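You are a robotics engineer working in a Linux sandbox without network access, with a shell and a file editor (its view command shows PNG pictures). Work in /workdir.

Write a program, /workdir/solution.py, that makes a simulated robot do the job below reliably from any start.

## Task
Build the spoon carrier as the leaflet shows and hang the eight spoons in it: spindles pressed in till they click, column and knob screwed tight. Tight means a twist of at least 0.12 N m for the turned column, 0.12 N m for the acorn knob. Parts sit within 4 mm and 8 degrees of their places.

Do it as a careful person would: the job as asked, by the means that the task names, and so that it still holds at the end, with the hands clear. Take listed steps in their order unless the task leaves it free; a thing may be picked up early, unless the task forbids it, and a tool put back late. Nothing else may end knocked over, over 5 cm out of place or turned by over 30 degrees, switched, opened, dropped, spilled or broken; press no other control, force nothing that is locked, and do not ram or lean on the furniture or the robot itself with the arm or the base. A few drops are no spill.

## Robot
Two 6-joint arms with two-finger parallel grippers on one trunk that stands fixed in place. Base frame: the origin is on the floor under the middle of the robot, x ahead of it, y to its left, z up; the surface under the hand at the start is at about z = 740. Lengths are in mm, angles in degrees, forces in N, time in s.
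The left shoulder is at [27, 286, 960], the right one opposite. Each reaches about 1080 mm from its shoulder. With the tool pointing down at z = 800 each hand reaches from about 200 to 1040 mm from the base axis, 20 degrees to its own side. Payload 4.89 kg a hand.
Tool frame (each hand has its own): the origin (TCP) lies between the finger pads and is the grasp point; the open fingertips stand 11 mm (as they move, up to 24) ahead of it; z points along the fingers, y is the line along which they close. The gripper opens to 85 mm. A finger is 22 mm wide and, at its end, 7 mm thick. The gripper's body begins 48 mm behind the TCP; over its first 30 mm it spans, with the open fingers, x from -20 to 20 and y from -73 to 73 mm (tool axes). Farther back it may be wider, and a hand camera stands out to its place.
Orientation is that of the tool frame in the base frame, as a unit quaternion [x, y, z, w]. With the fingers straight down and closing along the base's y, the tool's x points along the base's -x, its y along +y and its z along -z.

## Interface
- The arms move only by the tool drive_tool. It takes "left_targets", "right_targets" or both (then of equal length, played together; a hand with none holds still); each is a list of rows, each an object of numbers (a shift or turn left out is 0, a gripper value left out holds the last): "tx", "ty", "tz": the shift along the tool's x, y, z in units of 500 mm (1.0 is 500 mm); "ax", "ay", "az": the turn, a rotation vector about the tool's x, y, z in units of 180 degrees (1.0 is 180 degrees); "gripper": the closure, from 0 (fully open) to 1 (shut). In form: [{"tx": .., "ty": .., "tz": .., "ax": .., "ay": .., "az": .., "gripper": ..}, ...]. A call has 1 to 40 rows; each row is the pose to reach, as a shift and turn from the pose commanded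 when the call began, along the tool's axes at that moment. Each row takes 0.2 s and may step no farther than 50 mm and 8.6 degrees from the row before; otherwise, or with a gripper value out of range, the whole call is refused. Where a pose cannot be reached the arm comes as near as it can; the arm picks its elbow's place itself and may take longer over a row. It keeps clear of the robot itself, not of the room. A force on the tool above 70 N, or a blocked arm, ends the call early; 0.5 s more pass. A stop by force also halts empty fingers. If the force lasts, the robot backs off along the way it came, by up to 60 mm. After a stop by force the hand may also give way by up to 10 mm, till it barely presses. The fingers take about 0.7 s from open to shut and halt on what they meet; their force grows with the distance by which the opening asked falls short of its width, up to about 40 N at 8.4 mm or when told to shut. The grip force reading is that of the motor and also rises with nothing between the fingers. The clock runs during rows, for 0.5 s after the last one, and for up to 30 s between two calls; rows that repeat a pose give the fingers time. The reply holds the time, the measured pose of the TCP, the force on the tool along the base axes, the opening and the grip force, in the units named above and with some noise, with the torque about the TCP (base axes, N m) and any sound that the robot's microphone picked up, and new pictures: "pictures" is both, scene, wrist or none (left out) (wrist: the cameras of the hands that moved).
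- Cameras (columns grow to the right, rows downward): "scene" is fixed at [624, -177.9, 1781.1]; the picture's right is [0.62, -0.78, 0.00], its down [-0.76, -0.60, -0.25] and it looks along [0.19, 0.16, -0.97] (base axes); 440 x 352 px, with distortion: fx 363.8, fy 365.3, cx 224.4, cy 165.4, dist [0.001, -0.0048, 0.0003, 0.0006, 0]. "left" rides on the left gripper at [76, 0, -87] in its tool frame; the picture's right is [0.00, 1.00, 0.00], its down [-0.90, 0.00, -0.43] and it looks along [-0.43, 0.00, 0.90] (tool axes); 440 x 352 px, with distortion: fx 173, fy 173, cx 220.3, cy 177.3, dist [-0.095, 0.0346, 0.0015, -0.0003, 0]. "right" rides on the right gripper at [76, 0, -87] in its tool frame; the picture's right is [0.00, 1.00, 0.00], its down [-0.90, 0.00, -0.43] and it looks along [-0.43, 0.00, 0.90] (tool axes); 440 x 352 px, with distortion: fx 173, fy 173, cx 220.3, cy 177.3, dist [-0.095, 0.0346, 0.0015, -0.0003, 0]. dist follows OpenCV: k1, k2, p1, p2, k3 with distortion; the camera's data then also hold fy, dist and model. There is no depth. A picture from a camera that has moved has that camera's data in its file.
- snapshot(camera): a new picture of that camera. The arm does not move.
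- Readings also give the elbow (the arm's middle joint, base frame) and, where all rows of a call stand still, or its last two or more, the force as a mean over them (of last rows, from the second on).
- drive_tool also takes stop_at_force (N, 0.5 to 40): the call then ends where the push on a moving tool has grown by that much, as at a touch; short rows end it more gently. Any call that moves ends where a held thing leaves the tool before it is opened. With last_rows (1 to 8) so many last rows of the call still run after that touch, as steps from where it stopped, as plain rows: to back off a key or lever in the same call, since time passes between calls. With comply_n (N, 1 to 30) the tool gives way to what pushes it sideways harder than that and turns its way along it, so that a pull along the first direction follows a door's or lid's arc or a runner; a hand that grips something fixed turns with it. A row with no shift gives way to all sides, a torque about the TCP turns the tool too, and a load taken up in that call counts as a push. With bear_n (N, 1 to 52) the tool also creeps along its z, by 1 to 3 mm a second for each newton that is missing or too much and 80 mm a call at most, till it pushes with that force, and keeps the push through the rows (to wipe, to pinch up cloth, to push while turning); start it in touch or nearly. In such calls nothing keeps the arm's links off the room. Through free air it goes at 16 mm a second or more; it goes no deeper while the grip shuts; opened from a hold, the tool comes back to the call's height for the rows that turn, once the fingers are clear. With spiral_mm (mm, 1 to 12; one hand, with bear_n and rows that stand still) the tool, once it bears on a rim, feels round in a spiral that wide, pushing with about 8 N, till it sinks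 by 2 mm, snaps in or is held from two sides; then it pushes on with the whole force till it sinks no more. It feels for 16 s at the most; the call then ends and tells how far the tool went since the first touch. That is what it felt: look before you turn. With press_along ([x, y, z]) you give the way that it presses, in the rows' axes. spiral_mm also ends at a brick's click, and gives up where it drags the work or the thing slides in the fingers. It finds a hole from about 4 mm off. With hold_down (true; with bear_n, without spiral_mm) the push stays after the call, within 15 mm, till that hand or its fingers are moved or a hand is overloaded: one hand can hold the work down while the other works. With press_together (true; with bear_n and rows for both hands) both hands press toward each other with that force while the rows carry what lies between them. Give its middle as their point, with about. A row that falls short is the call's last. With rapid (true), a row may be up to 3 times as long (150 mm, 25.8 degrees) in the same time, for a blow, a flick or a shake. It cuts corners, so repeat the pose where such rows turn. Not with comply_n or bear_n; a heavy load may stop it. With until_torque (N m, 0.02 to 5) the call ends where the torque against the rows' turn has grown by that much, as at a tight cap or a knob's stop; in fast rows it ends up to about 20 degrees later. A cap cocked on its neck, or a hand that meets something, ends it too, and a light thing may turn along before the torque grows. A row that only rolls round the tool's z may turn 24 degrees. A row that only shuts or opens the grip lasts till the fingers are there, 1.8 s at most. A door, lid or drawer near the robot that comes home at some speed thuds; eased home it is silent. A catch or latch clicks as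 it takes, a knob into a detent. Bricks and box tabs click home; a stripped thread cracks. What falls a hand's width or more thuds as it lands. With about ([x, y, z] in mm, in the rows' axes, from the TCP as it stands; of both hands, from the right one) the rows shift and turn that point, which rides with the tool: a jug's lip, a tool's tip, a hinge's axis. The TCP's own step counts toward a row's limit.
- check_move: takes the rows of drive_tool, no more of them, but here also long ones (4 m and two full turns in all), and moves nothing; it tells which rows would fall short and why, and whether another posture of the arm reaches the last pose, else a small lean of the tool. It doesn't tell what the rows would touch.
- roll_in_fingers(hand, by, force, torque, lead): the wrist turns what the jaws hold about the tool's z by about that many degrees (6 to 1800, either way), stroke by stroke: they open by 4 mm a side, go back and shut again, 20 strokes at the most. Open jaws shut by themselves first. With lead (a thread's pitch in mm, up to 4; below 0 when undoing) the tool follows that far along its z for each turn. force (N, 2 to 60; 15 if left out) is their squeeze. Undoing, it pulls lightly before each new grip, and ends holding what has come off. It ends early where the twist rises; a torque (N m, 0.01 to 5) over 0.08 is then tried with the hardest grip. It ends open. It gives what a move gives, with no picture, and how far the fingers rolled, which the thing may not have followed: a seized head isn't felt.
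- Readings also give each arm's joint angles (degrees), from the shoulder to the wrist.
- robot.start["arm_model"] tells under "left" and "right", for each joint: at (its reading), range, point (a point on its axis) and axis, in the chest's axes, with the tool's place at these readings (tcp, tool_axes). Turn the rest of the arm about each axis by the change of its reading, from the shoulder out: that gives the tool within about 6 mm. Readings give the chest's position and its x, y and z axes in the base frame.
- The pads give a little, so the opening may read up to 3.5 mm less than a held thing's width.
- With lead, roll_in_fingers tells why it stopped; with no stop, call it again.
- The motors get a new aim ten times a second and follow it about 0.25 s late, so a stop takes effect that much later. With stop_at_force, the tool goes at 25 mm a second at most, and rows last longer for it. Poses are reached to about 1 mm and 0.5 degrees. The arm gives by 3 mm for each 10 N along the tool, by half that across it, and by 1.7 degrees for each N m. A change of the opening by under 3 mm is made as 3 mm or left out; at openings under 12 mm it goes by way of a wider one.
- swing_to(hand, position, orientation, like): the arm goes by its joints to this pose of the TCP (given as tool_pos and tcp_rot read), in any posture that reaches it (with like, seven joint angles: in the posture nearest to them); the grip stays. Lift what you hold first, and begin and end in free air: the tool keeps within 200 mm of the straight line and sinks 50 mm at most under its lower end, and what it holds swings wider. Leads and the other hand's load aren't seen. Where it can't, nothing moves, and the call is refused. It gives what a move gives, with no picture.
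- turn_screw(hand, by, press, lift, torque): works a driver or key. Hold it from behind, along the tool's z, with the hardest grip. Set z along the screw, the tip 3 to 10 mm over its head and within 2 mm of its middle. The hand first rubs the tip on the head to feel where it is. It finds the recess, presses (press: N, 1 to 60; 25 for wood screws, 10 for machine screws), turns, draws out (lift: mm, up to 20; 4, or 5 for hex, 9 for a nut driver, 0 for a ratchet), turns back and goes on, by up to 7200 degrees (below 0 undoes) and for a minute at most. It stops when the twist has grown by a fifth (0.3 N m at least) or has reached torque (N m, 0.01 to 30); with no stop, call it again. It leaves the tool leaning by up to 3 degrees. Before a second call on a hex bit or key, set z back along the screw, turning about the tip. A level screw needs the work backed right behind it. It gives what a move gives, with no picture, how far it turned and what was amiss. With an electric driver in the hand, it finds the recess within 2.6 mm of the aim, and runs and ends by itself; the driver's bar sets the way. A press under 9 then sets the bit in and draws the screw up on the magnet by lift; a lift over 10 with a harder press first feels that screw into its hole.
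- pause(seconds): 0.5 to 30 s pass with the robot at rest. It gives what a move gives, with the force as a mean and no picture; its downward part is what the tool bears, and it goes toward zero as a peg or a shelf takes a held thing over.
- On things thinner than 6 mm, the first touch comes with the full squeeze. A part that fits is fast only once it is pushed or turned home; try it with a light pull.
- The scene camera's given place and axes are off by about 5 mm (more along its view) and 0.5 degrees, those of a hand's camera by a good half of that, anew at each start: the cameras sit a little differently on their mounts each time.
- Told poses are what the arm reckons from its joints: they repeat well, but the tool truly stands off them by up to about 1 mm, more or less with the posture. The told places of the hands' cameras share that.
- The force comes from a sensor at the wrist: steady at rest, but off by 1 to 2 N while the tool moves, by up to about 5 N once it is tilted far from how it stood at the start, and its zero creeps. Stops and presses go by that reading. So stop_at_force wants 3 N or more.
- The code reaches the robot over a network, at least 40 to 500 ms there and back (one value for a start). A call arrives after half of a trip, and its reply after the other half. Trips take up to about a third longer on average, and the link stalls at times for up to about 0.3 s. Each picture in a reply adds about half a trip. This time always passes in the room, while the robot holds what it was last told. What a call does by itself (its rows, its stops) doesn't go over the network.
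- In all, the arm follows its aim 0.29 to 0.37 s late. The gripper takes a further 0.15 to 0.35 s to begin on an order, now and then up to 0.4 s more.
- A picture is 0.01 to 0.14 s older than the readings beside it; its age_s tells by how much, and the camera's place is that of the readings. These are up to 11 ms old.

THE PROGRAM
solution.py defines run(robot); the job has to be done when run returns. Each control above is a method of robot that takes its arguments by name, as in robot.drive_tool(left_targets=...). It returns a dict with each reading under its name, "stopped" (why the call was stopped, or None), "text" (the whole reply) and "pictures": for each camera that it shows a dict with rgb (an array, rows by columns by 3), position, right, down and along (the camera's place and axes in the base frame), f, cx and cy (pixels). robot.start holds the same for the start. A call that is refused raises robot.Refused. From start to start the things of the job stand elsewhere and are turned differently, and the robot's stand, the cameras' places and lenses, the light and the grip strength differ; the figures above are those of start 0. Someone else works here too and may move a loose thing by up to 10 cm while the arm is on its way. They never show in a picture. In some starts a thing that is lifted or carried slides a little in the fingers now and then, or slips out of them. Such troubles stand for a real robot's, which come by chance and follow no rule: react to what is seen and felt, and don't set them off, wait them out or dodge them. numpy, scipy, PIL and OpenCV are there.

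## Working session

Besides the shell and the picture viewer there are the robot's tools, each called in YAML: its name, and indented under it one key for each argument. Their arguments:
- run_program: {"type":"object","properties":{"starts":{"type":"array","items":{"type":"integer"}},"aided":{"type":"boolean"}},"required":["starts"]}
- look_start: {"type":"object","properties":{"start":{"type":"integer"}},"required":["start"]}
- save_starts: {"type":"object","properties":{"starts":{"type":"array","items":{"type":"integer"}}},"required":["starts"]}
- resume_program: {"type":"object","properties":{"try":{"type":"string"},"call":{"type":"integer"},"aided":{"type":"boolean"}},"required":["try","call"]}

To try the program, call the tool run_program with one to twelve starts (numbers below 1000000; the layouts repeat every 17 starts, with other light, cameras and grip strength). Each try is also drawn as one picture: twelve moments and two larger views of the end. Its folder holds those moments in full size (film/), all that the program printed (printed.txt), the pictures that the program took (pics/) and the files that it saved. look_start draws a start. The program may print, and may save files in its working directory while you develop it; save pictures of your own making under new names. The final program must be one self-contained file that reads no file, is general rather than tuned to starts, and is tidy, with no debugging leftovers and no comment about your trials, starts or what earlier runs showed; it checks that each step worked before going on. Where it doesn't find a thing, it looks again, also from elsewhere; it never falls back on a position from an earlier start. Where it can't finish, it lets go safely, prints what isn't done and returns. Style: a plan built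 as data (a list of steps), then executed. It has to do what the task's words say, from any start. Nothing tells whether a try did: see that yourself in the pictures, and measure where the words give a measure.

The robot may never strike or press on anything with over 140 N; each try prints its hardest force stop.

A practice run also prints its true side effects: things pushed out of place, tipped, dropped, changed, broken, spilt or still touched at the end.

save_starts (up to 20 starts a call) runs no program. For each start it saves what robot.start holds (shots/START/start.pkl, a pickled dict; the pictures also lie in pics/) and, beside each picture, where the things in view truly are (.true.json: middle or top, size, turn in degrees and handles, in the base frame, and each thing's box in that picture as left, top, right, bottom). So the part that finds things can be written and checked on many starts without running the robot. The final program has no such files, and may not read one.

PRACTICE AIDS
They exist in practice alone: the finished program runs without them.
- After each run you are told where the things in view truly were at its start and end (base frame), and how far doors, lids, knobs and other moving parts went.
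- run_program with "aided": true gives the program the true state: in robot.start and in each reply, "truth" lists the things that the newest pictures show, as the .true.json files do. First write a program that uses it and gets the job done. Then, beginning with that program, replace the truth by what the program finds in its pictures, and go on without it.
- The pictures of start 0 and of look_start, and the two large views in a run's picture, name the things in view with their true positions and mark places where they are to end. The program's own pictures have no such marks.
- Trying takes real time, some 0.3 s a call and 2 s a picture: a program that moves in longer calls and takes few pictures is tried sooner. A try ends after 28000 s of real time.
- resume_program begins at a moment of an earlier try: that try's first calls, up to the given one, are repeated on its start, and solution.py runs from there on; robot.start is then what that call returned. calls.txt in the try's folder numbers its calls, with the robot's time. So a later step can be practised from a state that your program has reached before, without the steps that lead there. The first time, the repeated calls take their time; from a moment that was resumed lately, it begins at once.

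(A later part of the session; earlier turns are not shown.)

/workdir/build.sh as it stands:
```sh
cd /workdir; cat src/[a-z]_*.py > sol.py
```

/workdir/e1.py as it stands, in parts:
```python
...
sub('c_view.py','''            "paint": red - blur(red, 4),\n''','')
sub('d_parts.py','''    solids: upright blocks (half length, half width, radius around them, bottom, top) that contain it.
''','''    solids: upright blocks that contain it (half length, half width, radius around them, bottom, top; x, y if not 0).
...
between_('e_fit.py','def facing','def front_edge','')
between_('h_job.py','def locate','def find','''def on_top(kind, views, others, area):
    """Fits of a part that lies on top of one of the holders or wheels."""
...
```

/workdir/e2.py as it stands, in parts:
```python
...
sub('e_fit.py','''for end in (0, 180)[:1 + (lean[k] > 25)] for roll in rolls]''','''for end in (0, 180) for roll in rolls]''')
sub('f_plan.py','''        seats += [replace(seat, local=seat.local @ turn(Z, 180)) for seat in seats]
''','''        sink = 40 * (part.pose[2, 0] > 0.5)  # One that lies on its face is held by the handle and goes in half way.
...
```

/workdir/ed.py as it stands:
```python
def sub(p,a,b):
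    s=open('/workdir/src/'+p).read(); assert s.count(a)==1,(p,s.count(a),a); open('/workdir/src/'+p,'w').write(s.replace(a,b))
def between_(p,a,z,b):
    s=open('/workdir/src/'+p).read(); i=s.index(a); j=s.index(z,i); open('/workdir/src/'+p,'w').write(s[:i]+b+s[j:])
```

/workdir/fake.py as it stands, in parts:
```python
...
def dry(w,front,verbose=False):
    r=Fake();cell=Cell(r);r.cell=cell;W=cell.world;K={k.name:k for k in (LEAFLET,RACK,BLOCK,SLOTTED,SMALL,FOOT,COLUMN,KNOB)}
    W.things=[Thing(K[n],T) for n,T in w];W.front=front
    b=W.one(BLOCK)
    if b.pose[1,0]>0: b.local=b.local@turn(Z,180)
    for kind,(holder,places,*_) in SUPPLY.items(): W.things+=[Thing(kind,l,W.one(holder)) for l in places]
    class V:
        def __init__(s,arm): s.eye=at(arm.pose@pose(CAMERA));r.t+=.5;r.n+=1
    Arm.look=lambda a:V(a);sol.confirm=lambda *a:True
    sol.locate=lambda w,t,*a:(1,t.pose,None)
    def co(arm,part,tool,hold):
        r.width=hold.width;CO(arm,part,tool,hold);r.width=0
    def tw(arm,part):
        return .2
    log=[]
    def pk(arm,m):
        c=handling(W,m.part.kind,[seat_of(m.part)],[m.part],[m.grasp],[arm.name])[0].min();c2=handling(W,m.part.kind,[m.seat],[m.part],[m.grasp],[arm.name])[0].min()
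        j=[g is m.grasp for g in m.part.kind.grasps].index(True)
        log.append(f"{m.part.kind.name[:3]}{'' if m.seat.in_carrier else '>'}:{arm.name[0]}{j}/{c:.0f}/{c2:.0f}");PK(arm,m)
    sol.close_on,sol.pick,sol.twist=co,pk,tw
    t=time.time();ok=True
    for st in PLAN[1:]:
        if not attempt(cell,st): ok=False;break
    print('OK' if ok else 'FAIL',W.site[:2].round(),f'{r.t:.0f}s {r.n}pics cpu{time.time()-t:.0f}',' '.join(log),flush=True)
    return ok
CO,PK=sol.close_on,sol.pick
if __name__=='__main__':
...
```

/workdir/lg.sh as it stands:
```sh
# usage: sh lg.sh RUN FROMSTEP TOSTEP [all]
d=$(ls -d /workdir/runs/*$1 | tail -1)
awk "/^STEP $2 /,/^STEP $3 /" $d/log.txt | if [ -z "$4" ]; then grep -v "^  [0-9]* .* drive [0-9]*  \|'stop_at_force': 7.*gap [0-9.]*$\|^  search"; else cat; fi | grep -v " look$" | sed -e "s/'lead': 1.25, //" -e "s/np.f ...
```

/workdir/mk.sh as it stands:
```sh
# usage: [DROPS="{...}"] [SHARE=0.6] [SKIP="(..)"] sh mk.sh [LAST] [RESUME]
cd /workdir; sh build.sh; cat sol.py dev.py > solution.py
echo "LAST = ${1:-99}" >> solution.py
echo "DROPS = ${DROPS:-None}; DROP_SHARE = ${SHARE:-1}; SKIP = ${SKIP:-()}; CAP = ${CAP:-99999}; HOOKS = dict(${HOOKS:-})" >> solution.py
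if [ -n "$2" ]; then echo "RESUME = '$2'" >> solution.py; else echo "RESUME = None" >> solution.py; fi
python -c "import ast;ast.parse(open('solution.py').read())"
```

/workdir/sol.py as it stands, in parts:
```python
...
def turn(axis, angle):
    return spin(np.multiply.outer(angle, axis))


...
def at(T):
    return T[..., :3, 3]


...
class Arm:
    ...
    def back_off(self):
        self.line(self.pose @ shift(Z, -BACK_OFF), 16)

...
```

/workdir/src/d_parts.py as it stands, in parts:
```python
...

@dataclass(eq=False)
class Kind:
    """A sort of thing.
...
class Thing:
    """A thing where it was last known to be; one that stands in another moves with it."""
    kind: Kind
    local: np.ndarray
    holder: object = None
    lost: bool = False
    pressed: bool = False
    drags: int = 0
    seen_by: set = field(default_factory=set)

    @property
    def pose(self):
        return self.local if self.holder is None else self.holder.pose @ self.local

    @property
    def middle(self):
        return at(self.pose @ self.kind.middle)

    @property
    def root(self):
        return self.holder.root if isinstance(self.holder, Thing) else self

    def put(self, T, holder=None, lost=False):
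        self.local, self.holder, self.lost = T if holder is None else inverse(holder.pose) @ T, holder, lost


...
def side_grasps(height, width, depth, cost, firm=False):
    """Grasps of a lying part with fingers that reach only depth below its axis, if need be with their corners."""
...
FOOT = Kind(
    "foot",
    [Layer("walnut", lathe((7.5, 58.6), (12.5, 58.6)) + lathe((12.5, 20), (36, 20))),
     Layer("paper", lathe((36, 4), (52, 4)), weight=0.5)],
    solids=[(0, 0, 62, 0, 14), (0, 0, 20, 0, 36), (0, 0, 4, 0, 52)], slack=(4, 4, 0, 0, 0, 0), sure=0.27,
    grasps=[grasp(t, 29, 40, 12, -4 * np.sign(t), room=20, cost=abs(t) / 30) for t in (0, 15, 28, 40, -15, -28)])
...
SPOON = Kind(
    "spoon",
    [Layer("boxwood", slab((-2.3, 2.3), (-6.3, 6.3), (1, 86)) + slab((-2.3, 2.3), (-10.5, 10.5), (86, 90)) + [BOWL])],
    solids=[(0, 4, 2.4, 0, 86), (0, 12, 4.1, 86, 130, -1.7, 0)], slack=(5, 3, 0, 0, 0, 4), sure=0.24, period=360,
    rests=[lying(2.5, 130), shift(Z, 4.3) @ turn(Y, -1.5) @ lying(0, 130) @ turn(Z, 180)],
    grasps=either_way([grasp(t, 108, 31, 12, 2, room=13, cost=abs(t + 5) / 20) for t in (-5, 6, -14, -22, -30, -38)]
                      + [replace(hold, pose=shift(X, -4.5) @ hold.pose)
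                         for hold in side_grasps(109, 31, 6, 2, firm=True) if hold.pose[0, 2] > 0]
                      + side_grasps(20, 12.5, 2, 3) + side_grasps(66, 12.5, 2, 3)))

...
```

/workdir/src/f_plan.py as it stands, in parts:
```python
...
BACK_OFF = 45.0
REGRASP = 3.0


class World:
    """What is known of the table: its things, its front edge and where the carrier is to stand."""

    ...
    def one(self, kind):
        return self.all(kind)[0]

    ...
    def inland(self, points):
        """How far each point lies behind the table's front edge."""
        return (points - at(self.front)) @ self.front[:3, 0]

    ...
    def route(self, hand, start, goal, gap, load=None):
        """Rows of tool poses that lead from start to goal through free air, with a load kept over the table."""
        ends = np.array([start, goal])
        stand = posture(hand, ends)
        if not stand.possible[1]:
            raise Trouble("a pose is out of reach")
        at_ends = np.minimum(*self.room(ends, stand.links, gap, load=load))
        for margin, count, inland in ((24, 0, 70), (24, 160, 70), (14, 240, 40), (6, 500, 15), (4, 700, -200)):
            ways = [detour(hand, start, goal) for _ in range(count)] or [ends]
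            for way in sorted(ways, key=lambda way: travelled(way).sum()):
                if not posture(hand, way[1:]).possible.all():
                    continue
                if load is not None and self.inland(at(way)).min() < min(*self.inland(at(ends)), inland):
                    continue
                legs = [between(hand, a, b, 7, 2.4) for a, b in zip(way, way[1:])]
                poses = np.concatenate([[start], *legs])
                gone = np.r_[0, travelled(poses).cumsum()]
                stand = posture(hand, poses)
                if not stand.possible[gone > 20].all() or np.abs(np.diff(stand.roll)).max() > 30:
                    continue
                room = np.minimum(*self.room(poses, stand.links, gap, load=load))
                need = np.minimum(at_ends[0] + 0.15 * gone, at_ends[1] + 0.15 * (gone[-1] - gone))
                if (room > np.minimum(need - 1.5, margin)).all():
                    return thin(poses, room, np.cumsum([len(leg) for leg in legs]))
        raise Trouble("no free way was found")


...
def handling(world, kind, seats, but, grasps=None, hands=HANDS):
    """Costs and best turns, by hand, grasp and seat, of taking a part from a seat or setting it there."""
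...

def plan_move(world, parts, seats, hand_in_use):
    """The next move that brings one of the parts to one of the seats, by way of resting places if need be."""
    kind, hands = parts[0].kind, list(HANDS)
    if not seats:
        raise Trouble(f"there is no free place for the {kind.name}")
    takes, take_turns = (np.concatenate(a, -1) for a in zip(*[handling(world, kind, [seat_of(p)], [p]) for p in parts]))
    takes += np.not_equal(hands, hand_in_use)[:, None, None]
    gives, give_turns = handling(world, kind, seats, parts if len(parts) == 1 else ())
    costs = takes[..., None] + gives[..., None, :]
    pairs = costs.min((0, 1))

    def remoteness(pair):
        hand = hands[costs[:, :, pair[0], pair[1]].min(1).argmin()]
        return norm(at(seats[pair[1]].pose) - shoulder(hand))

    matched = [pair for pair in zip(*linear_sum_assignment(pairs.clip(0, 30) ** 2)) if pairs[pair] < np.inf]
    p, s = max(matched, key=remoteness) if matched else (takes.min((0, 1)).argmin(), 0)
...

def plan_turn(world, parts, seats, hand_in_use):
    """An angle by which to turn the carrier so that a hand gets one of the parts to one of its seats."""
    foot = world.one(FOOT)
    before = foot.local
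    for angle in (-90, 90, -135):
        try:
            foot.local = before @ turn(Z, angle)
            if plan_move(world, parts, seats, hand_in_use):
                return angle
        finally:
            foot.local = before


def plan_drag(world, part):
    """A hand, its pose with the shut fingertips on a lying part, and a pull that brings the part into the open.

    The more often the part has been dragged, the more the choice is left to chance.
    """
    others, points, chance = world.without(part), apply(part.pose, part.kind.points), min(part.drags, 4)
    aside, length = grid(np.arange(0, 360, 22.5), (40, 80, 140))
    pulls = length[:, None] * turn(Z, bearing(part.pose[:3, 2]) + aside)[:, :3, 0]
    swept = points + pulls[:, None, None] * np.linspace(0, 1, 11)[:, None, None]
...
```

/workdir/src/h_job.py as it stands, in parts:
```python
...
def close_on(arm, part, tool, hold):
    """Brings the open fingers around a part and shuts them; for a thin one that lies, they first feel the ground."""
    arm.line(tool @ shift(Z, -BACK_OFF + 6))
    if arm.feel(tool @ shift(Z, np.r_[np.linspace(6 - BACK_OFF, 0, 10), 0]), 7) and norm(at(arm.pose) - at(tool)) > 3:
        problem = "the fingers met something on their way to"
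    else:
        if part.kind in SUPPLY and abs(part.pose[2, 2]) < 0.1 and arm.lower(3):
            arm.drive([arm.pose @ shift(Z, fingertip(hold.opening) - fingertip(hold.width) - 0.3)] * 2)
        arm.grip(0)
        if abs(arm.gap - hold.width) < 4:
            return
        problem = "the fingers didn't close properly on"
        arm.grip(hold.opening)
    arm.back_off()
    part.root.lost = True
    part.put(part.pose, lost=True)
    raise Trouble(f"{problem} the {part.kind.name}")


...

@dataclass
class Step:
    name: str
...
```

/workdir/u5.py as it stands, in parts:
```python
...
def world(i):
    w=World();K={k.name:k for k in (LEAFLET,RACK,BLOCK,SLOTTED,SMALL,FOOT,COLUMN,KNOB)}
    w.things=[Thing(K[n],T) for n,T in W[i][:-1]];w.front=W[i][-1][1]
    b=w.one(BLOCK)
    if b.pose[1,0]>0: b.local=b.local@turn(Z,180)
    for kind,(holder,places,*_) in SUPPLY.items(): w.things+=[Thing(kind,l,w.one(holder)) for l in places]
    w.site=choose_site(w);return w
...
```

```bash
cd /workdir; export OMP_NUM_THREADS=1; cat > tmp/e.py <<'E'
import sys; sys.path.insert(0,'/workdir')
from ed import *
sub('d_parts.py','@dataclass\nclass Grasp:','@dataclass(eq=False)\nclass Grasp:')
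sub('d_parts.py','''    drags: int = 0
''','''    drags: int = 0
    failed_grasps: list = field(default_factory=list)
''')
sub('d_parts.py','side_grasps(109, 31, 6, 2, firm=True)','side_grasps(109, 31, 6, 6, firm=True)')
sub('d_parts.py','side_grasps(20, 12.5, 2, 3) + side_grasps(66, 12.5, 2, 3)','side_grasps(20, 12.5, 2, 7) + side_grasps(66, 12.5, 2, 7)')
sub('h_job.py','''    arm.back_off()
    part.root.lost = True
''','''    arm.back_off()
    part.failed_grasps.append(hold)
    part.root.lost = True
''')
sub('f_plan.py','((24, 0, 70), (24, 160, 70), (14, 240, 40), (6, 500, 15), (4, 700, -200))','ROUTE_TERMS')
sub('f_plan.py','''REGRASP = 3.0
''','''REGRASP = 3.0

# From strict to lenient: the room to keep, the number of detours to try, and a load's distance from the table's edge.
ROUTE_TERMS = ((24, 0, 140), (24, 160, 140), (14, 240, 110), (14, 240, 40), (6, 500, 15), (4, 700, -200))
''')
sub('f_plan.py','''    gives, give_turns = handling(world, kind, seats, parts if len(parts) == 1 else ())
''','''    takes += [[5 * part.failed_grasps.count(hold) for part in parts] for hold in kind.grasps]
    gives, give_turns = handling(world, kind, seats, parts if len(parts) == 1 else ())
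    gives[..., [overhangs(world, parts[0], seat) for seat in seats]] = np.inf
''')
sub('f_plan.py','''def plan_move(world''','''def overhangs(world, part, seat):
    """Whether a spoon from the rack would be carried round to the side of the carrier that faces the table's edge."""
    if part.kind is not SPOON or part.holder is None or not seat.in_carrier:
        return False
    return world.inland(at(seat.pose)) < world.inland(at(seat.holder.pose)) + 12


def plan_move(world''')
between_('f_plan.py','def plan_turn(','def plan_drag(','''def plan_turn(world, parts, seats, hand_in_use):
    """An angle by which to turn the carrier so that a hand gets one of the parts to as many seats as can be."""
    foot, options = world.one(FOOT), []
    before = foot.local
    try:
        for angle in (-135, -112, -90, -68, -45, 45, 90, 135):
            foot.local = before @ turn(Z, angle)
            allowed = [seat for seat in seats if not overhangs(world, parts[0], seat)]
            gives = handling(world, parts[0].kind, allowed, parts, hands=[hand_in_use])[0] if allowed else [[np.inf]]
            options.append((np.min(gives, (0, 1)).clip(0, 15) - 15).sum(), angle))
        for _, angle in sorted(options):
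            foot.local = before @ turn(Z, angle)
            if plan_move(world, parts, seats, hand_in_use):
                return angle
    finally:
        foot.local = before


''')
sub('f_plan.py','options.append((np.min(gives, (0, 1)).clip(0, 15) - 15).sum(), angle))','options.append((-np.sum(np.min(gives, (0, 1)) < 8), angle))')
E
python tmp/e.py; sh build.sh; sed -i 's/^    sol.close_on,sol.pick,sol.twist=co,pk,tw/    def mc(cell,angle=0): log.append(f"T{angle}");MC(cell,angle)\n    sol.close_on,sol.pick,sol.twist,sol.move_carrier=co,pk,tw,mc/; s/^CO,PK=sol.close_on,sol.pick/CO,PK,MC=sol.close_on,sol.pick,sol.move_carrier/' fake.py
(python fake.py 0 1 2 3 4 5 6 7 > tmp/f1.txt 2>&1 &  python fake.py 8 9 10 11 12 13 14 15 16 > tmp/f2.txt 2>&1; wait); cat tmp/f1.txt tmp/f2.txt | sed 's/pics \(cpu[0-9]*\).* kno:[lr][0-9/]*/ \1/'
```

```text
0 OK [692. -16.] 2206s 77 cpu58 spo:r0/3/1 spo:r2/3/3 spo:r4/3/3 T-135 spo:r0/3/1 spo:r2/0/3 spo:r3/0/2 T-135 spo:r2/3/3 spo:r3/0/2
1 OK [692. -16.] 2172s 74 cpu58 spo:r0/3/1 spo:r2/0/3 spo:r4/3/3 T-135 spo:r0/3/1 spo:r2/0/3 spo:r3/0/2 T-135 spo:r2/3/3 spo:r3/0/2
2 OK [692.  32.] 2123s 71 cpu38 spo:r0/3/2 spo:r0/3/4 spo:r4/3/3 T-135 spo:r0/3/2 spo:r0/3/4 spo:r3/0/2 T-135 spo:r0/3/4 spo:r3/0/2
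3 OK [692. -16.] 2210s 77 cpu56 spo:r0/3/1 spo:r2/3/3 spo:r4/3/3 T-135 spo:r0/3/1 spo:r2/0/3 spo:r3/0/2 T-135 spo:r2/3/3 spo:r3/0/2
4 OK [696.  -8.] 2130s 70 cpu42 spo:r0/3/1 spo:r0/3/4 spo:r4/3/3 T-135 spo:r0/3/1 spo:r0/3/4 spo:r2/1/3 T-135 spo:r4/3/3 spo>:r4/2/1 spo:r0/0/4
5 OK [692.  16.] 2158s 74 cpu39 spo:r0/3/1 spo:r0/3/4 spo:r4/3/3 T-135 spo:r0/3/1 spo:r0/0/4 spo:r4/3/3 T-135 spo:r0/3/4 spo:r3/1/2
6 OK [692. -16.] 2222s 77 cpu51 spo:r0/3/1 spo:r2/3/3 spo:r4/3/3 T-135 spo:r0/3/1 spo:r2/0/3 spo:r3/0/2 T-135 spo:r2/3/3 spo:r3/0/2
7 OK [692. -16.] 2164s 74 cpu40 spo:r0/3/1 spo:r2/3/3 spo:r4/3/3 T-135 spo:r0/3/1 spo:r2/0/3 spo:r3/0/2 T-135 spo:r2/3/3 spo:r3/0/2
8 OK [692.  56.] 2239s 81 cpu70 spo:r0/3/2 spo:r3/3/2 spo:l4/3/3 T-135 spo:r0/3/2 spo:r3/3/2 spo>:r0/0/0 spo:l5/1/3 T-135 spo:r0/3/4 spo:r3/1/2
9 OK [684.  88.] 2227s 79 cpu72 spo:r0/3/1 spo:l3/3/3 spo:l4/3/3 T-135 spo:r3/3/3 spo:l3/3/3 spo:l5/1/3 T-135 spo:l2/3/3 spo:l3/1/3
10 OK [692.   8.] 2202s 77 cpu55 spo:r0/3/1 spo:r0/3/4 spo:r4/3/3 T-135 spo:r0/3/1 spo:r0/3/4 spo:r3/1/2 T-135 spo:r0/3/4 spo:r3/1/2
11 OK [692. -16.] 2195s 74 cpu54 spo:r0/3/1 spo:r2/3/3 spo:r4/3/3 T-135 spo:r0/3/1 spo:r2/0/3 spo:r3/0/2 T-135 spo:r2/3/3 spo:r3/0/2
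12 OK [692.  24.] 2163s 74 cpu48 spo:r0/3/2 spo:r0/3/4 spo:r4/3/3 T-135 spo:r0/3/2 spo:r0/0/4 spo:r4/3/3 T-135 spo:r0/3/4 spo:r3/1/2
13 OK [692.  56.] 2184s 76 cpu56 spo:r0/3/2 spo:r3/3/2 spo:l4/3/3 T-135 spo:r0/3/2 spo:r3/0/2 spo:l5/1/3 T-135 spo:r0/3/4 spo:r3/0/2
14 OK [684.  88.] 2214s 78 cpu53 spo:l0/3/1 spo:l3/3/3 spo:l4/3/3 T-135 spo:r3/3/3 spo:l3/3/3 spo:l5/3/3 T-135 spo:r2/0/3 spo>:r0/0/0 spo:l2/0/3
15 OK [692. -16.] 2168s 74 cpu48 spo:r0/3/1 spo:r2/3/3 spo:r4/3/3 T-135 spo:r0/3/1 spo:r2/0/3 spo:r3/1/2 T-135 spo:r2/4/3 spo:r3/1/2
16 OK [692. -16.] 2206s 77 cpu66 spo:r0/3/1 spo:r2/0/3 spo:r4/3/3 T-135 spo:r0/3/1 spo:r2/0/3 spo:r3/0/2 T-135 spo:r2/3/3 spo:r3/0/2
```

```bash
cd /workdir; export OMP_NUM_THREADS=1; sh mk.sh; python sigcheck.py | grep -v " top$"; awk 'length>120' sol.py; grep -n "def plan_turn" -A18 sol.py
```

```text
1086:def plan_turn(world, parts, seats, hand_in_use):
1087-    """An angle by which to turn the carrier so that a hand gets one of the parts to as many seats as can be."""
1088-    foot, options = world.one(FOOT), []
1089-    before = foot.local
1090-    try:
1091-        for angle in (-135, -112, -90, -68, -45, 45, 90, 135):
1092-            foot.local = before @ turn(Z, angle)
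1093-            allowed = [seat for seat in seats if not overhangs(world, parts[0], seat)]
1094-            gives = handling(world, parts[0].kind, allowed, parts, hands=[hand_in_use])[0] if allowed else [[np.inf]]
1095-            options.append((-np.sum(np.min(gives, (0, 1)) < 8), angle))
1096-        for _, angle in sorted(options):
1097-            foot.local = before @ turn(Z, angle)
1098-            if plan_move(world, parts, seats, hand_in_use):
1099-                return angle
1100-    finally:
1101-        foot.local = before
1102-
1103-
1104-def plan_drag(world, part):
```

run_program:
  starts: [5103,5104,5108,5109,5112,5114]
  aided: true

```text
start 5103: the program ran to its end; ended at 1484 s after 601 calls; force stops 0; side effects: none; picture: runs/060_start5103/film.png
truly, at the start (base frame, mm): round foot middle [899.0, -79.0, 766.0], turned -172.0 degrees; slotted wheel middle [720.0, 287.0, 751.0], turned 171.0 degrees; small wheel middle [704.0, 13.0, 751.0], turned -11.0 degrees; boxwood spoon middle [907.0, -222.0, 829.0], turned -101.0 degrees; boxwood spoon middle [896.0, -277.0, 829.0], turned -101.0 degrees; boxwood spoon middle [885.0, -332.0, 829.0], turned -101.0 degrees; boxwood spoon middle [874.0, -387.0, 829.0], turned -101.0 degrees; boxwood spoon middle [962.0, -233.0, 829.0], turned -101.0 degrees; boxwood spoon middle [951.0, -288.0, 829.0], turned -101.0 degrees; boxwood spoon middle [940.0, -343.0, 829.0], turned -101.0 degrees; boxwood spoon middle [928.0, -398.0, 829.0], turned -101.0 degrees; turned column middle [1019.0, 22.0, 755.0], turned -76.0 degrees; acorn knob middle [706.0, -172.0, 753.0], turned -148.0 degrees; turned spindle middle [859.0, 233.0, 781.0], turned -92.0 degrees; turned spindle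 middle [858.0, 195.0, 781.0], turned -92.0 degrees; turned spindle middle [856.0, 157.0, 781.0], turned -92.0 degrees
truly, at the end (base frame, mm): round foot middle [693.0, -16.0, 766.0], turned -86.0 degrees; slotted wheel middle [693.0, -16.0, 865.0], turned -8.0 degrees; small wheel middle [693.0, -16.0, 927.0], turned 82.0 degrees; boxwood spoon middle [735.0, -72.0, 843.0], turned 37.0 degrees; boxwood spoon middle [761.0, -26.0, 843.0], turned 82.0 degrees; boxwood spoon middle [682.0, -86.0, 844.0], turned -8.0 degrees; boxwood spoon middle [703.0, 54.0, 844.0], turned 171.0 degrees; boxwood spoon middle [622.0, -6.0, 843.0], turned -98.0 degrees; boxwood spoon middle [635.0, -58.0, 843.0], turned -53.0 degrees; boxwood spoon middle [749.0, 25.0, 843.0], turned 127.0 degrees; boxwood spoon middle [650.0, 41.0, 844.0], turned -142.0 degrees; turned column middle [693.0, -16.0, 865.0], turned -138.0 degrees; acorn knob middle [693.0, -16.0, 958.0], turned -176.0 degrees; turned spindle middle [714.0, 19.0, 890.0], turned 7.0 degrees; turned spindle middle [682.0, 24.0, 890.0], turned 51.0 degrees; turned spindle middle [732.0, -6.0, 890.0], turned -63.0 degrees
DONE 1484.5

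start 5104: the program ran to its end; ended at 1708 s after 575 calls; force stops 0; side effects: none; picture: runs/060_start5104/film.png
truly, at the start (base frame, mm): round foot middle [697.0, -8.0, 766.0], turned -163.0 degrees; slotted wheel middle [724.0, 386.0, 751.0], turned -108.0 degrees; small wheel middle [674.0, 215.0, 751.0], turned -1.0 degrees; boxwood spoon middle [881.0, 4.0, 829.0], turned -102.0 degrees; boxwood spoon middle [869.0, -51.0, 829.0], turned -102.0 degrees; boxwood spoon middle [857.0, -106.0, 829.0], turned -102.0 degrees; boxwood spoon middle [845.0, -160.0, 829.0], turned -102.0 degrees; boxwood spoon middle [936.0, -8.0, 829.0], turned -102.0 degrees; boxwood spoon middle [924.0, -63.0, 829.0], turned -102.0 degrees; boxwood spoon middle [912.0, -118.0, 829.0], turned -102.0 degrees; boxwood spoon middle [899.0, -172.0, 829.0], turned -102.0 degrees; turned column middle [775.0, 176.0, 755.0], turned 37.0 degrees; acorn knob middle [748.0, -257.0, 753.0], turned 16.0 degrees; turned spindle middle [919.0, 351.0, 781.0], turned -97.0 degrees; turned spindle middle [914.0, 313.0, 781.0], turned -97.0 degrees; turned spindle middle [909.0, 276.0, 781.0], turned -97.0 degrees
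truly, at the end (base frame, mm): round foot middle [699.0, -9.0, 766.0], turned -71.0 degrees; slotted wheel middle [700.0, -10.0, 865.0], turned -2.0 degrees; small wheel middle [699.0, -9.0, 927.0], turned 43.0 degrees; boxwood spoon middle [629.0, -7.0, 844.0], turned -93.0 degrees; boxwood spoon middle [647.0, -57.0, 844.0], turned -47.0 degrees; boxwood spoon middle [696.0, -81.0, 844.0], turned -2.0 degrees; boxwood spoon middle [653.0, 42.0, 844.0], turned -137.0 degrees; boxwood spoon middle [771.0, -13.0, 844.0], turned 88.0 degrees; boxwood spoon middle [747.0, -62.0, 844.0], turned 43.0 degrees; boxwood spoon middle [751.0, 37.0, 844.0], turned 132.0 degrees; boxwood spoon middle [703.0, 60.0, 844.0], turned 179.0 degrees; turned column middle [699.0, -9.0, 865.0], turned -112.0 degrees; acorn knob middle [699.0, -9.0, 958.0], turned 77.0 degrees; turned spindle middle [738.0, 4.0, 890.0], turned -154.0 degrees; turned spindle middle [737.0, -27.0, 890.0], turned -21.0 degrees; turned spindle middle [662.0, 7.0, 890.0], turned -69.0 degrees
DONE 1708.3

start 5108: the program ran to its end; ended at 1415 s after 551 calls; force stops 0; side effects: none; picture: runs/060_start5108/film.png
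truly, at the start (base frame, mm): round foot middle [947.0, 19.0, 766.0], turned -78.0 degrees; slotted wheel middle [717.0, 314.0, 751.0], turned 153.0 degrees; small wheel middle [715.0, 41.0, 751.0], turned 37.0 degrees; boxwood spoon middle [776.0, -198.0, 829.0], turned -71.0 degrees; boxwood spoon middle [794.0, -251.0, 829.0], turned -71.0 degrees; boxwood spoon middle [812.0, -304.0, 829.0], turned -71.0 degrees; boxwood spoon middle [830.0, -357.0, 829.0], turned -71.0 degrees; boxwood spoon middle [829.0, -179.0, 829.0], turned -71.0 degrees; boxwood spoon middle [847.0, -232.0, 829.0], turned -71.0 degrees; boxwood spoon middle [865.0, -285.0, 829.0], turned -71.0 degrees; boxwood spoon middle [883.0, -338.0, 829.0], turned -71.0 degrees; turned column middle [1004.0, 239.0, 755.0], turned -24.0 degrees; acorn knob middle [737.0, -75.0, 753.0], turned -42.0 degrees; turned spindle middle [903.0, 264.0, 781.0], turned -94.0 degrees; turned spindle middle [901.0, 227.0, 781.0], turned -94.0 degrees; turned spindle middle [899.0, 189.0, 781.0], turned -94.0 degrees
truly, at the end (base frame, mm): round foot middle [696.0, 54.0, 766.0], turned 54.0 degrees; slotted wheel middle [696.0, 54.0, 865.0], turned 135.0 degrees; small wheel middle [695.0, 54.0, 927.0], turned 136.0 degrees; boxwood spoon middle [647.0, 103.0, 843.0], turned -135.0 degrees; boxwood spoon middle [646.0, 3.0, 843.0], turned -45.0 degrees; boxwood spoon middle [767.0, 54.0, 843.0], turned 90.0 degrees; boxwood spoon middle [747.0, 4.0, 843.0], turned 45.0 degrees; boxwood spoon middle [694.0, 124.0, 843.0], turned -179.0 degrees; boxwood spoon middle [745.0, 104.0, 843.0], turned 135.0 degrees; boxwood spoon middle [625.0, 52.0, 843.0], turned -90.0 degrees; boxwood spoon middle [697.0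, -18.0, 843.0], turned 1.0 degrees; turned column middle [696.0, 54.0, 865.0], turned 107.0 degrees; acorn knob middle [696.0, 54.0, 958.0], turned -109.0 degrees; turned spindle middle [734.0, 38.0, 890.0], turned -14.0 degrees; turned spindle middle [681.0, 16.0, 890.0], turned -104.0 degrees; turned spindle middle [712.0, 16.0, 890.0], turned 15.0 degrees
DONE 1415.0

start 5109: the program ran to its end; ended at 1562 s after 600 calls; force stops 0; side effects: none; picture: runs/060_start5109/film.png
truly, at the start (base frame, mm): round foot middle [965.0, 71.0, 766.0], turned 75.0 degrees; slotted wheel middle [744.0, 456.0, 751.0], turned 20.0 degrees; small wheel middle [715.0, 216.0, 751.0], turned -52.0 degrees; boxwood spoon middle [777.0, -81.0, 829.0], turned -93.0 degrees; boxwood spoon middle [774.0, -137.0, 829.0], turned -93.0 degrees; boxwood spoon middle [771.0, -193.0, 829.0], turned -93.0 degrees; boxwood spoon middle [768.0, -248.0, 829.0], turned -93.0 degrees; boxwood spoon middle [833.0, -84.0, 829.0], turned -93.0 degrees; boxwood spoon middle [830.0, -140.0, 829.0], turned -93.0 degrees; boxwood spoon middle [827.0, -196.0, 829.0], turned -93.0 degrees; boxwood spoon middle [824.0, -252.0, 829.0], turned -93.0 degrees; turned column middle [769.0, 145.0, 755.0], turned 67.0 degrees; acorn knob middle [922.0, -169.0, 753.0], turned 87.0 degrees; turned spindle middle [898.0, 319.0, 781.0], turned -84.0 degrees; turned spindle middle [902.0, 281.0, 781.0], turned -84.0 degrees; turned spindle middle [906.0, 243.0, 781.0], turned -84.0 degrees
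truly, at the end (base frame, mm): round foot middle [683.0, 90.0, 766.0], turned 160.0 degrees; slotted wheel middle [683.0, 89.0, 865.0], turned 90.0 degrees; small wheel middle [682.0, 90.0, 927.0], turned 90.0 degrees; boxwood spoon middle [633.0, 140.0, 844.0], turned -134.0 degrees; boxwood spoon middle [633.0, 39.0, 844.0], turned -45.0 degrees; boxwood spoon middle [682.0, 18.0, 844.0], turned 0.0 degrees; boxwood spoon middle [612.0, 89.0, 844.0], turned -91.0 degrees; boxwood spoon middle [684.0, 160.0, 844.0], turned -180.0 degrees; boxwood spoon middle [754.0, 89.0, 844.0], turned 90.0 degrees; boxwood spoon middle [733.0, 39.0, 844.0], turned 44.0 degrees; boxwood spoon middle [733.0, 140.0, 844.0], turned 135.0 degrees; turned column middle [683.0, 90.0, 865.0], turned -26.0 degrees; acorn knob middle [683.0, 90.0, 958.0], turned -35.0 degrees; turned spindle middle [721.0, 74.0, 890.0], turned 74.0 degrees; turned spindle middle [721.0, 105.0, 890.0], turned -60.0 degrees; turned spindle middle [698.0, 127.0, 890.0], turned 16.0 degrees
DONE 1562.4

start 5112: the program ran to its end; ended at 1573 s after 564 calls; force stops 0; side effects: none; picture: runs/060_start5112/film.png
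truly, at the start (base frame, mm): round foot middle [886.0, 68.0, 766.0], turned -116.0 degrees; slotted wheel middle [701.0, 472.0, 751.0], turned 34.0 degrees; small wheel middle [697.0, 217.0, 751.0], turned 71.0 degrees; boxwood spoon middle [828.0, -126.0, 829.0], turned -107.0 degrees; boxwood spoon middle [812.0, -180.0, 829.0], turned -107.0 degrees; boxwood spoon middle [796.0, -233.0, 829.0], turned -107.0 degrees; boxwood spoon middle [780.0, -287.0, 829.0], turned -107.0 degrees; boxwood spoon middle [882.0, -142.0, 829.0], turned -107.0 degrees; boxwood spoon middle [865.0, -196.0, 829.0], turned -107.0 degrees; boxwood spoon middle [849.0, -249.0, 829.0], turned -107.0 degrees; boxwood spoon middle [833.0, -303.0, 829.0], turned -107.0 degrees; turned column middle [1059.0, 303.0, 755.0], turned 140.0 degrees; acorn knob middle [980.0, -101.0, 753.0], turned -42.0 degrees; turned spindle middle [884.0, 365.0, 781.0], turned -89.0 degrees; turned spindle middle [885.0, 327.0, 781.0], turned -89.0 degrees; turned spindle middle [885.0, 289.0, 781.0], turned -89.0 degrees
truly, at the end (base frame, mm): round foot middle [689.0, 32.0, 766.0], turned -26.0 degrees; slotted wheel middle [689.0, 32.0, 865.0], turned -13.0 degrees; small wheel middle [689.0, 32.0, 927.0], turned 122.0 degrees; boxwood spoon middle [675.0, -37.0, 843.0], turned -14.0 degrees; boxwood spoon middle [728.0, -27.0, 843.0], turned 32.0 degrees; boxwood spoon middle [758.0, 15.0, 843.0], turned 79.0 degrees; boxwood spoon middle [750.0, 69.0, 843.0], turned 122.0 degrees; boxwood spoon middle [652.0, 92.0, 844.0], turned -147.0 degrees; boxwood spoon middle [630.0, -5.0, 843.0], turned -56.0 degrees; boxwood spoon middle [622.0, 47.0, 844.0], turned -102.0 degrees; boxwood spoon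 middle [705.0, 101.0, 844.0], turned 168.0 degrees; turned column middle [689.0, 32.0, 865.0], turned 121.0 degrees; acorn knob middle [689.0, 32.0, 958.0], turned -130.0 degrees; turned spindle middle [723.0, 8.0, 890.0], turned 41.0 degrees; turned spindle middle [666.0, -2.0, 890.0], turned 53.0 degrees; turned spindle middle [696.0, -9.0, 890.0], turned 18.0 degrees
DONE 1572.8

start 5114: the program ran to its end; ended at 1497 s after 513 calls; force stops 0; side effects: none; picture: runs/060_start5114/film.png
truly, at the start (base frame, mm): round foot middle [998.0, -7.0, 766.0], turned -94.0 degrees; slotted wheel middle [721.0, 444.0, 751.0], turned -132.0 degrees; small wheel middle [737.0, 215.0, 751.0], turned -1.0 degrees; boxwood spoon middle [687.0, -101.0, 829.0], turned -57.0 degrees; boxwood spoon middle [717.0, -149.0, 829.0], turned -57.0 degrees; boxwood spoon middle [747.0, -196.0, 829.0], turned -57.0 degrees; boxwood spoon middle [777.0, -243.0, 829.0], turned -57.0 degrees; boxwood spoon middle [734.0, -71.0, 829.0], turned -57.0 degrees; boxwood spoon middle [764.0, -118.0, 829.0], turned -57.0 degrees; boxwood spoon middle [794.0, -166.0, 829.0], turned -57.0 degrees; boxwood spoon middle [824.0, -213.0, 829.0], turned -57.0 degrees; turned column middle [859.0, 143.0, 755.0], turned -155.0 degrees; acorn knob middle [730.0, 101.0, 753.0], turned -153.0 degrees; turned spindle middle [879.0, 341.0, 781.0], turned -89.0 degrees; turned spindle middle [879.0, 303.0, 781.0], turned -89.0 degrees; turned spindle middle [880.0, 265.0, 781.0], turned -89.0 degrees
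truly, at the end (base frame, mm): round foot middle [683.0, 88.0, 766.0], turned -7.0 degrees; slotted wheel middle [683.0, 88.0, 865.0], turned -47.0 degrees; small wheel middle [682.0, 88.0, 927.0], turned 178.0 degrees; boxwood spoon middle [734.0, 134.0, 843.0], turned 134.0 degrees; boxwood spoon middle [631.0, 41.0, 843.0], turned -48.0 degrees; boxwood spoon middle [681.0, 17.0, 843.0], turned -2.0 degrees; boxwood spoon middle [753.0, 84.0, 843.0], turned 87.0 degrees; boxwood spoon middle [635.0, 139.0, 843.0], turned -137.0 degrees; boxwood spoon middle [685.0, 158.0, 843.0], turned 178.0 degrees; boxwood spoon middle [614.0, 91.0, 843.0], turned -91.0 degrees; boxwood spoon middle [730.0, 36.0, 843.0], turned 45.0 degrees; turned column middle [683.0, 88.0, 865.0], turned -57.0 degrees; acorn knob middle [683.0, 88.0, 958.0], turned 53.0 degrees; turned spindle middle [721.0, 102.0, 890.0], turned -153.0 degrees; turned spindle middle [697.0, 49.0, 890.0], turned -17.0 degrees; turned spindle middle [720.0, 71.0, 890.0], turned -16.0 degrees
DONE 1496.9
```

```bash
cd /workdir; grep -H "TROUBLE\|SETTLE False" runs/060*/log.txt | cut -c1-170; for r in 5103 5104 5108 5109 5112 5114; do echo $r; sh lg.sh 060_start$r 15 23 | grep "FIND slotted\|PICK" | cut -c1-130; done | head -90; sh lg.sh 060_start5103 18 19 all | head -30
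```

```text
runs/060_start5103/log.txt:TROUBLE the slotted wheel slipped out of the fingers < mount carry place travel arrive drive call
runs/060_start5103/log.txt:TROUBLE the knob didn't get tight < _run_module_as_main _run_code <module> run attempt screw_on
runs/060_start5103/log.txt:SETTLE False [ 0.4  0.4 83. ]
runs/060_start5103/log.txt:SETTLE False [ 0.1 -0.7 84.5]
runs/060_start5103/log.txt:SETTLE False [-0.2 -0.1 83. ]
runs/060_start5103/log.txt:SETTLE False [-0.8 -0.1 84.7]
runs/060_start5103/log.txt:SETTLE False [ 0.5  0.5 82. ]
runs/060_start5103/log.txt:SETTLE False [-0.4  1.2 81.1]
runs/060_start5103/log.txt:SETTLE False [-0.5 -0.7 84.4]
runs/060_start5103/log.txt:SETTLE False [ 0.2  0.  84.4]
runs/060_start5104/log.txt:SETTLE False [-0.7 -0.   6.9]
runs/060_start5104/log.txt:SETTLE False [0.  0.2 6. ]
runs/060_start5104/log.txt:SETTLE False [-3.   1.9  4.8]
runs/060_start5104/log.txt:SETTLE False [ 1.7 -2.8  7.3]
runs/060_start5104/log.txt:TROUBLE the small wheel didn't go into its place < _run_code <module> run attempt mount carry place
runs/060_start5104/log.txt:SETTLE False [ 0.7 -0.6 84.4]
runs/060_start5104/log.txt:SETTLE False [ 0.3  0.  84.2]
runs/060_start5108/log.txt:TROUBLE the column didn't get tight < _run_module_as_main _run_code <module> run attempt screw_on
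runs/060_start5108/log.txt:SETTLE False [ 0.2 -0.7 84.7]
runs/060_start5109/log.txt:SETTLE False [-0.4  0.3 84.3]
runs/060_start5109/log.txt:SETTLE False [ 0.4  0.8 84.1]
runs/060_start5109/log.txt:SETTLE False [-0.3 -0.8 41.2]
runs/060_start5109/log.txt:SETTLE False [-0.5 -0.2 84. ]
runs/060_start5109/log.txt:SETTLE False [-0.4  0.1 82.7]
runs/060_start5109/log.txt:SETTLE False [-0.8  0.3 83.8]
runs/060_start5109/log.txt:SETTLE False [-0.2  0.7 84.4]
runs/060_start5109/log.txt:SETTLE False [ 0.3 -0.1 83.8]
runs/060_start5109/log.txt:TROUBLE the spoon didn't go into its place < _run_code <module> run attempt mount carry place
runs/060_start5112/log.txt:TROUBLE the fingers didn't close properly on the small wheel < run attempt mount carry pick2 pick close_on
5103
PICK spoon right grasp 0 [ 930.5 -398.3 829.2] -> [744.7 27.1 778.5] slotted wheel
PICK spoon right grasp 2 [ 876.9 -387.6 829.2] -> [761. -22.9 778.5] slotted wheel
PICK spoon right grasp 4 [ 943.5 -343.8 829.2] -> [736. -70.5 778.5] slotted wheel
FIND slotted wheel 0.73 moved [ 1.5 -2.5 0. ] 2.7deg err [ 1.7 -1.1 0.5] tilt 0/0 dyaw 0.0
PICK spoon right grasp 0 [ 888.3 -332.6 829.2] -> [749.3 22. 778.5] slotted wheel
PICK spoon right grasp 2 [ 954.1 -289. 829.2] -> [761.5 -28.5 778.5] slotted wheel
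PICK spoon right grasp 3 [ 965.3 -234. 829.2] -> [735.9 -73.6 778.5] slotted wheel
FIND slotted wheel 0.72 moved [ 3. -0.6 0. ] 0.5deg err [ 2. -2.2 0.5] tilt 0/0 dyaw 0.9
PICK spoon right grasp 2 [ 899.2 -278.1 829.2] -> [762.7 -26.7 778.5] slotted wheel
PICK spoon right grasp 3 [ 910.4 -222.8 829.2] -> [735. -72.7 778.5] slotted wheel
5104
PICK spoon right grasp 0 [ 846.8 -160.2 829.2] -> [745.6 41.8 778.5] slotted wheel
PICK spoon right grasp 0 [ 903.3 -173. 829.2] -> [767.3 -8. 778.5] slotted wheel
PICK spoon right grasp 4 [ 915. -118.3 829.2] -> [746.6 -56.8 778.5] slotted wheel
FIND slotted wheel 0.7 moved [ 4.5 -1.7 0. ] 1.9deg err [ 2.2 -0.7 0.5] tilt 0/0 dyaw 0.6
PICK spoon right grasp 0 [ 860.7 -106.1 829.2] -> [749.7 36.4 778.5] slotted wheel
PICK spoon right grasp 0 [872.3 -51.5 829.2] -> [767.6 -12. 778.5] slotted wheel
PICK spoon right grasp 2 [884.5 3. 829.2] -> [747.2 -60. 778.5] slotted wheel
FIND slotted wheel 0.73 moved [ 2.7 -2. 0. ] 0.0deg err [ 1.5 -0.3 0.5] tilt 0/0 dyaw 1.0
PICK spoon right grasp 4 [927. -63.7 829.2] -> [747.9 -59.4 778.5] slotted wheel
PICK spoon right grasp 4 [940.1 -9.2 829.2] -> [ 848.3 -160.6 764. ] spoon rack
PICK spoon right grasp 0 [ 849.1 -161.4 829.2] -> [767.3 -13.4 778.5] slotted wheel
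5108
PICK spoon right grasp 0 [ 831.3 -178.3 829.2] -> [756.5 59.7 778.5] slotted wheel
PICK spoon right grasp 4 [ 849.5 -231.5 829.2] -> [740.3 9.9 778.5] slotted wheel
PICK spoon left grasp 4 [ 777.9 -196.7 829.2] -> [736.4 105.3 778.5] slotted wheel
FIND slotted wheel 0.74 moved [0.5 1.1 0. ] 0.1deg err [-0.3 -0.8 0.5] tilt 0/0 dyaw -0.4
PICK spoon right grasp 0 [ 797.8 -249.4 829.2] -> [759.9 60.3 778.5] slotted wheel
PICK spoon right grasp 4 [ 868.4 -284.4 829.2] -> [743. 13. 778.5] slotted wheel
PICK spoon right grasp 0 [ 886.8 -336.8 829.2] -> [ 779.2 -196.2 764. ] spoon rack
PICK spoon left grasp 5 [ 778.8 -197.1 829.2] -> [740. 108.9 778.5] slotted wheel
FIND slotted wheel 0.71 moved [ 0.9 -2.5 -0. ] 2.4deg err [ 0.1 -1.8 0.5] tilt 0/0 dyaw -0.6
PICK spoon right grasp 0 [ 816.3 -303.1 829.2] -> [763.4 52.6 778.5] slotted wheel
PICK spoon right grasp 3 [ 833.2 -355.1 829.2] -> [745.3 6.1 778.5] slotted wheel
5109
PICK spoon right grasp 0 [ 826. -249.4 829.2] -> [737.5 38.6 778.5] slotted wheel
PICK spoon left grasp 2 [834.2 -82.9 829.2] -> [755.5 84.7 778.5] slotted wheel
PICK spoon left grasp 4 [779.5 -80.4 829.2] -> [735.1 131.8 778.5] slotted wheel
FIND slotted wheel 0.69 moved [ 2.2 -0.8 0. ] 2.8deg err [ 1.2 -1.4 0.5] tilt 0/0 dyaw 0.5
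PICK spoon right grasp 4 [ 770.3 -248.4 829.2] -> [733.3 36.2 778.5] slotted wheel
PICK spoon right grasp 4 [ 826.5 -249.5 829.2] -> [733.9 39.2 778.5] slotted wheel
PICK spoon left grasp 2 [ 777.3 -133.7 829.2] -> [755.4 86.8 778.5] slotted wheel
PICK spoon left grasp 3 [ 773.3 -191.9 829.2] -> [735.6 135.1 778.5] slotted wheel
FIND slotted wheel 0.77 moved [0.6 0.1 0. ] 0.1deg err [ 0.5 -0.9 0.5] tilt 0/0 dyaw -0.2
PICK spoon right grasp 4 [ 829.5 -194.8 829.2] -> [730.7 38.8 778.5] slotted wheel
PICK spoon left grasp 3 [ 833.1 -137.5 829.2] -> [752. 88.6 778.5] slotted wheel
5112
PICK spoon right grasp 0 [ 834.4 -303. 829.2] -> [758.3 25.3 778.5] slotted wheel
PICK spoon right grasp 0 [ 850.6 -249.5 829.2] -> [703.3 99.7 778.5] slotted wheel
PICK spoon right grasp 4 [ 781. -287.1 829.2] -> [728.4 -23. 778.5] slotted wheel
PICK spoon left grasp 4 [ 883.4 -141.9 829.2] -> [746.7 69.5 778.5] slotted wheel
FIND slotted wheel 0.71 moved [-0.2 -1.1 0. ] 1.4deg err [ 0. -0.7 0.5] tilt 0/0 dyaw -0.1
PICK spoon right grasp 0 [ 868. -196.4 829.2] -> [759.3 18.3 778.5] slotted wheel
PICK spoon right grasp 0 [ 812.9 -179.9 829.2] -> [704.1 96.8 778.5] slotted wheel
PICK spoon left grasp 3 [ 828.9 -126.4 829.2] -> [748.7 67.6 778.5] slotted wheel
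FIND slotted wheel 0.74 moved [-1. -0.4 0. ] 0.1deg err [-0.9 -0.6 0.5] tilt 0/0 dyaw -0.7
PICK spoon right grasp 0 [ 798.3 -234. 829.2] -> [756. 17.6 778.5] slotted wheel
5114
PICK spoon right grasp 0 [ 686.6 -100.8 829.2] -> [734.3 41.6 778.5] slotted wheel
PICK spoon left grasp 3 [ 764.9 -116.2 829.2] -> [751.4 90.5 778.5] slotted wheel
PICK spoon left grasp 3 [735.3 -68.7 829.2] -> [729.9 139.1 778.5] slotted wheel
FIND slotted wheel 0.66 moved [-1.4 -2.2 0. ] 1.2deg err [-0.2 0. 0.5] tilt 0/0 dyaw -0.4
PICK spoon right grasp 4 [ 795.4 -163.2 829.2] -> [733.4 38.1 778.5] slotted wheel
PICK spoon left grasp 2 [ 716.8 -147.7 829.2] -> [750.9 85.4 778.5] slotted wheel
PICK spoon left grasp 5 [ 748.2 -193.3 829.2] -> [731.8 133.7 778.5] slotted wheel
FIND slotted wheel 0.7 moved [-0.8 -0.7 0. ] 0.3deg err [ 0.5 -0.5 0.5] tilt 0/0 dyaw -0.3
PICK spoon right grasp 3 [ 826.1 -210.3 829.2] -> [731.6 39. 778.5] slotted wheel
PICK spoon right grasp 0 [ 776.9 -242.1 829.2] -> [734.9 -70.1 764. ] spoon rack
PICK spoon left grasp 2 [734. -70.7 829.2] -> [749.7 85.7 778.5] slotted wheel
STEP 18 hang spoon 4 call 453 cpu 80
 454 1201s r drive 20 [ 692.9 -18.4 1015.6] lean0 F [-0.2 0.2 -0.1] Tz0.01 gap 44.5
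CONFIRM slotted wheel [0.78] moved [0.1 1.3 0. ] 0.0deg err [ 0.8 -1.3 0.5] tilt 0/0 dyaw -0.5
 456 1202s r drive 2 [ 692.5 -17.4 1010.6] lean0 F [0.2 0.1 0.3] Tz0.00 gap 44.5
 457 1205s r drive 11 {sf7} [693. -17.4 970.1] lean0 F [-0.3 0.1 0.3] Tz-0.01 gap 44.5
 458 1206s r drive 1 [692.7 -16.5 970. ] lean0 F [-1.9 2.2 -0.2] Tz0.01 gap 26.9
 459 1208s r drive 2 [693.2 -17.7 971.5] lean0 F [ -0.2 -0.1 -11. ] Tz0.01 gap 26.9
 460 1212s r drive 21 {sf12} [693.1 -16.7 974.7] lean0 F [ 0.4 0.1 -11.1] Tz0.00 gap 26.9
 461 1216s r drive 15 {sf12} [692.8 -16.7 974.7] lean0 F [ 0.2 -0.4 -10. ] Tz-0.01 gap 26.9
 462 1218s r drive 5 {sf4} [693.1 -16.6 970.6] lean0 F [ 0. -2.4 -0.9] Tz0.04 gap 26.9
 463 1219s r drive 1 [692.9 -16.6 969.5] lean0 F [ 0.2 -0.4 -0.1] Tz0.00 gap 42.9
 464 1220s r drive 4 [ 692.5 -15.6 1014.7] lean0 F [ 0.7 0.1 -0.8] Tz-0.01 gap 42.9
 465 1222s r drive 5 [693. -68.1 969.9] lean3 F [ 0.4 0. -0.4] Tz0.00 gap 42.9
 466 1224s r drive 1 [692.8 -67.9 969.9] lean3 F [ 0.1 0. -0.4] Tz0.00 gap 85.1
 468 1227s r drive 11 [765.8 -88.6 919. ] lean39 F [-0.4 0.6 -0.8] Tz-0.03 gap 85.1
 locate slotted wheel [694.7 -19.1 865.5] tilt 0 0.73 
FIND slotted wheel 0.73 moved [ 1.5 -2.5 0. ] 2.7deg err [ 1.7 -1.1 0.5] tilt 0/0 dyaw 0.0
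PICK spoon right grasp 0 [ 888.3 -332.6 829.2] -> [749.3 22. 778.5] slotted wheel
 470 1230s r drive 11 [ 886.3 -332.1 928.9] lean5 F [ 0. 0.7 -0.5] Tz0.00 gap 44.0
CONFIRM spoon rack [0.55] moved [-0.2 -0.3 -0. ] 0.0deg kid err [ 3.2 -0.8 0.2] tilt 0/0 yaw -11,0/-101.0 xz 0.0
 472 1232s r drive 2 [ 885.4 -332.4 922.9] lean5 F [-0.4 0.2 0.5] Tz0.00 gap 44.0
 473 1235s r drive 11 {sf7} [ 889.1 -333.1 884.1] lean5 F [ 0.1 -0.1 0.6] Tz0.01 gap 44.0
 474 1236s r drive 1 [ 889.1 -333.1 884.4] lean5 F [ 0.5 -1.3 2. ] Tz0.02 gap 30.7
 475 1239s r drive 9 [ 889.2 -332.6 991.6] lean5 F [ 0. 0.6 -0.6] Tz-0.03 gap 30.7
 476 1244s r drive 21 [ 751.1 15.3 1059.5] lean5 F [-0.1 -1.1 -0.3] Tz0.01 gap 30.7
 477 1246s r drive 5 [ 748.5 21.4 1005.1] lean5 F [ 0.4 0.4 -0.4] Tz-0.01 gap 30.7
CONFIRM slotted wheel [0.72] moved [-0.9 -0.3 0. ] 0.4deg err [ 0.8 -1.5 0.5] tilt 0/0 dyaw 0.4
 479 1247s r drive 2 [ 747.4 20.9 1004.9] lean5 F [ 0.5 0. -0.4] Tz-0.02 gap 30.7
 480 1248s r drive 2 [747.3 21.9 996.1] lean5 F [ 0.3 -0.4 0.6] Tz-0.01 gap 30.7
 481 1253s r drive 21 {sf4} [747. 21.7 936.3] lean5 F [ 0.1 -0.1 0.4] Tz-0.01 gap 30.7
```

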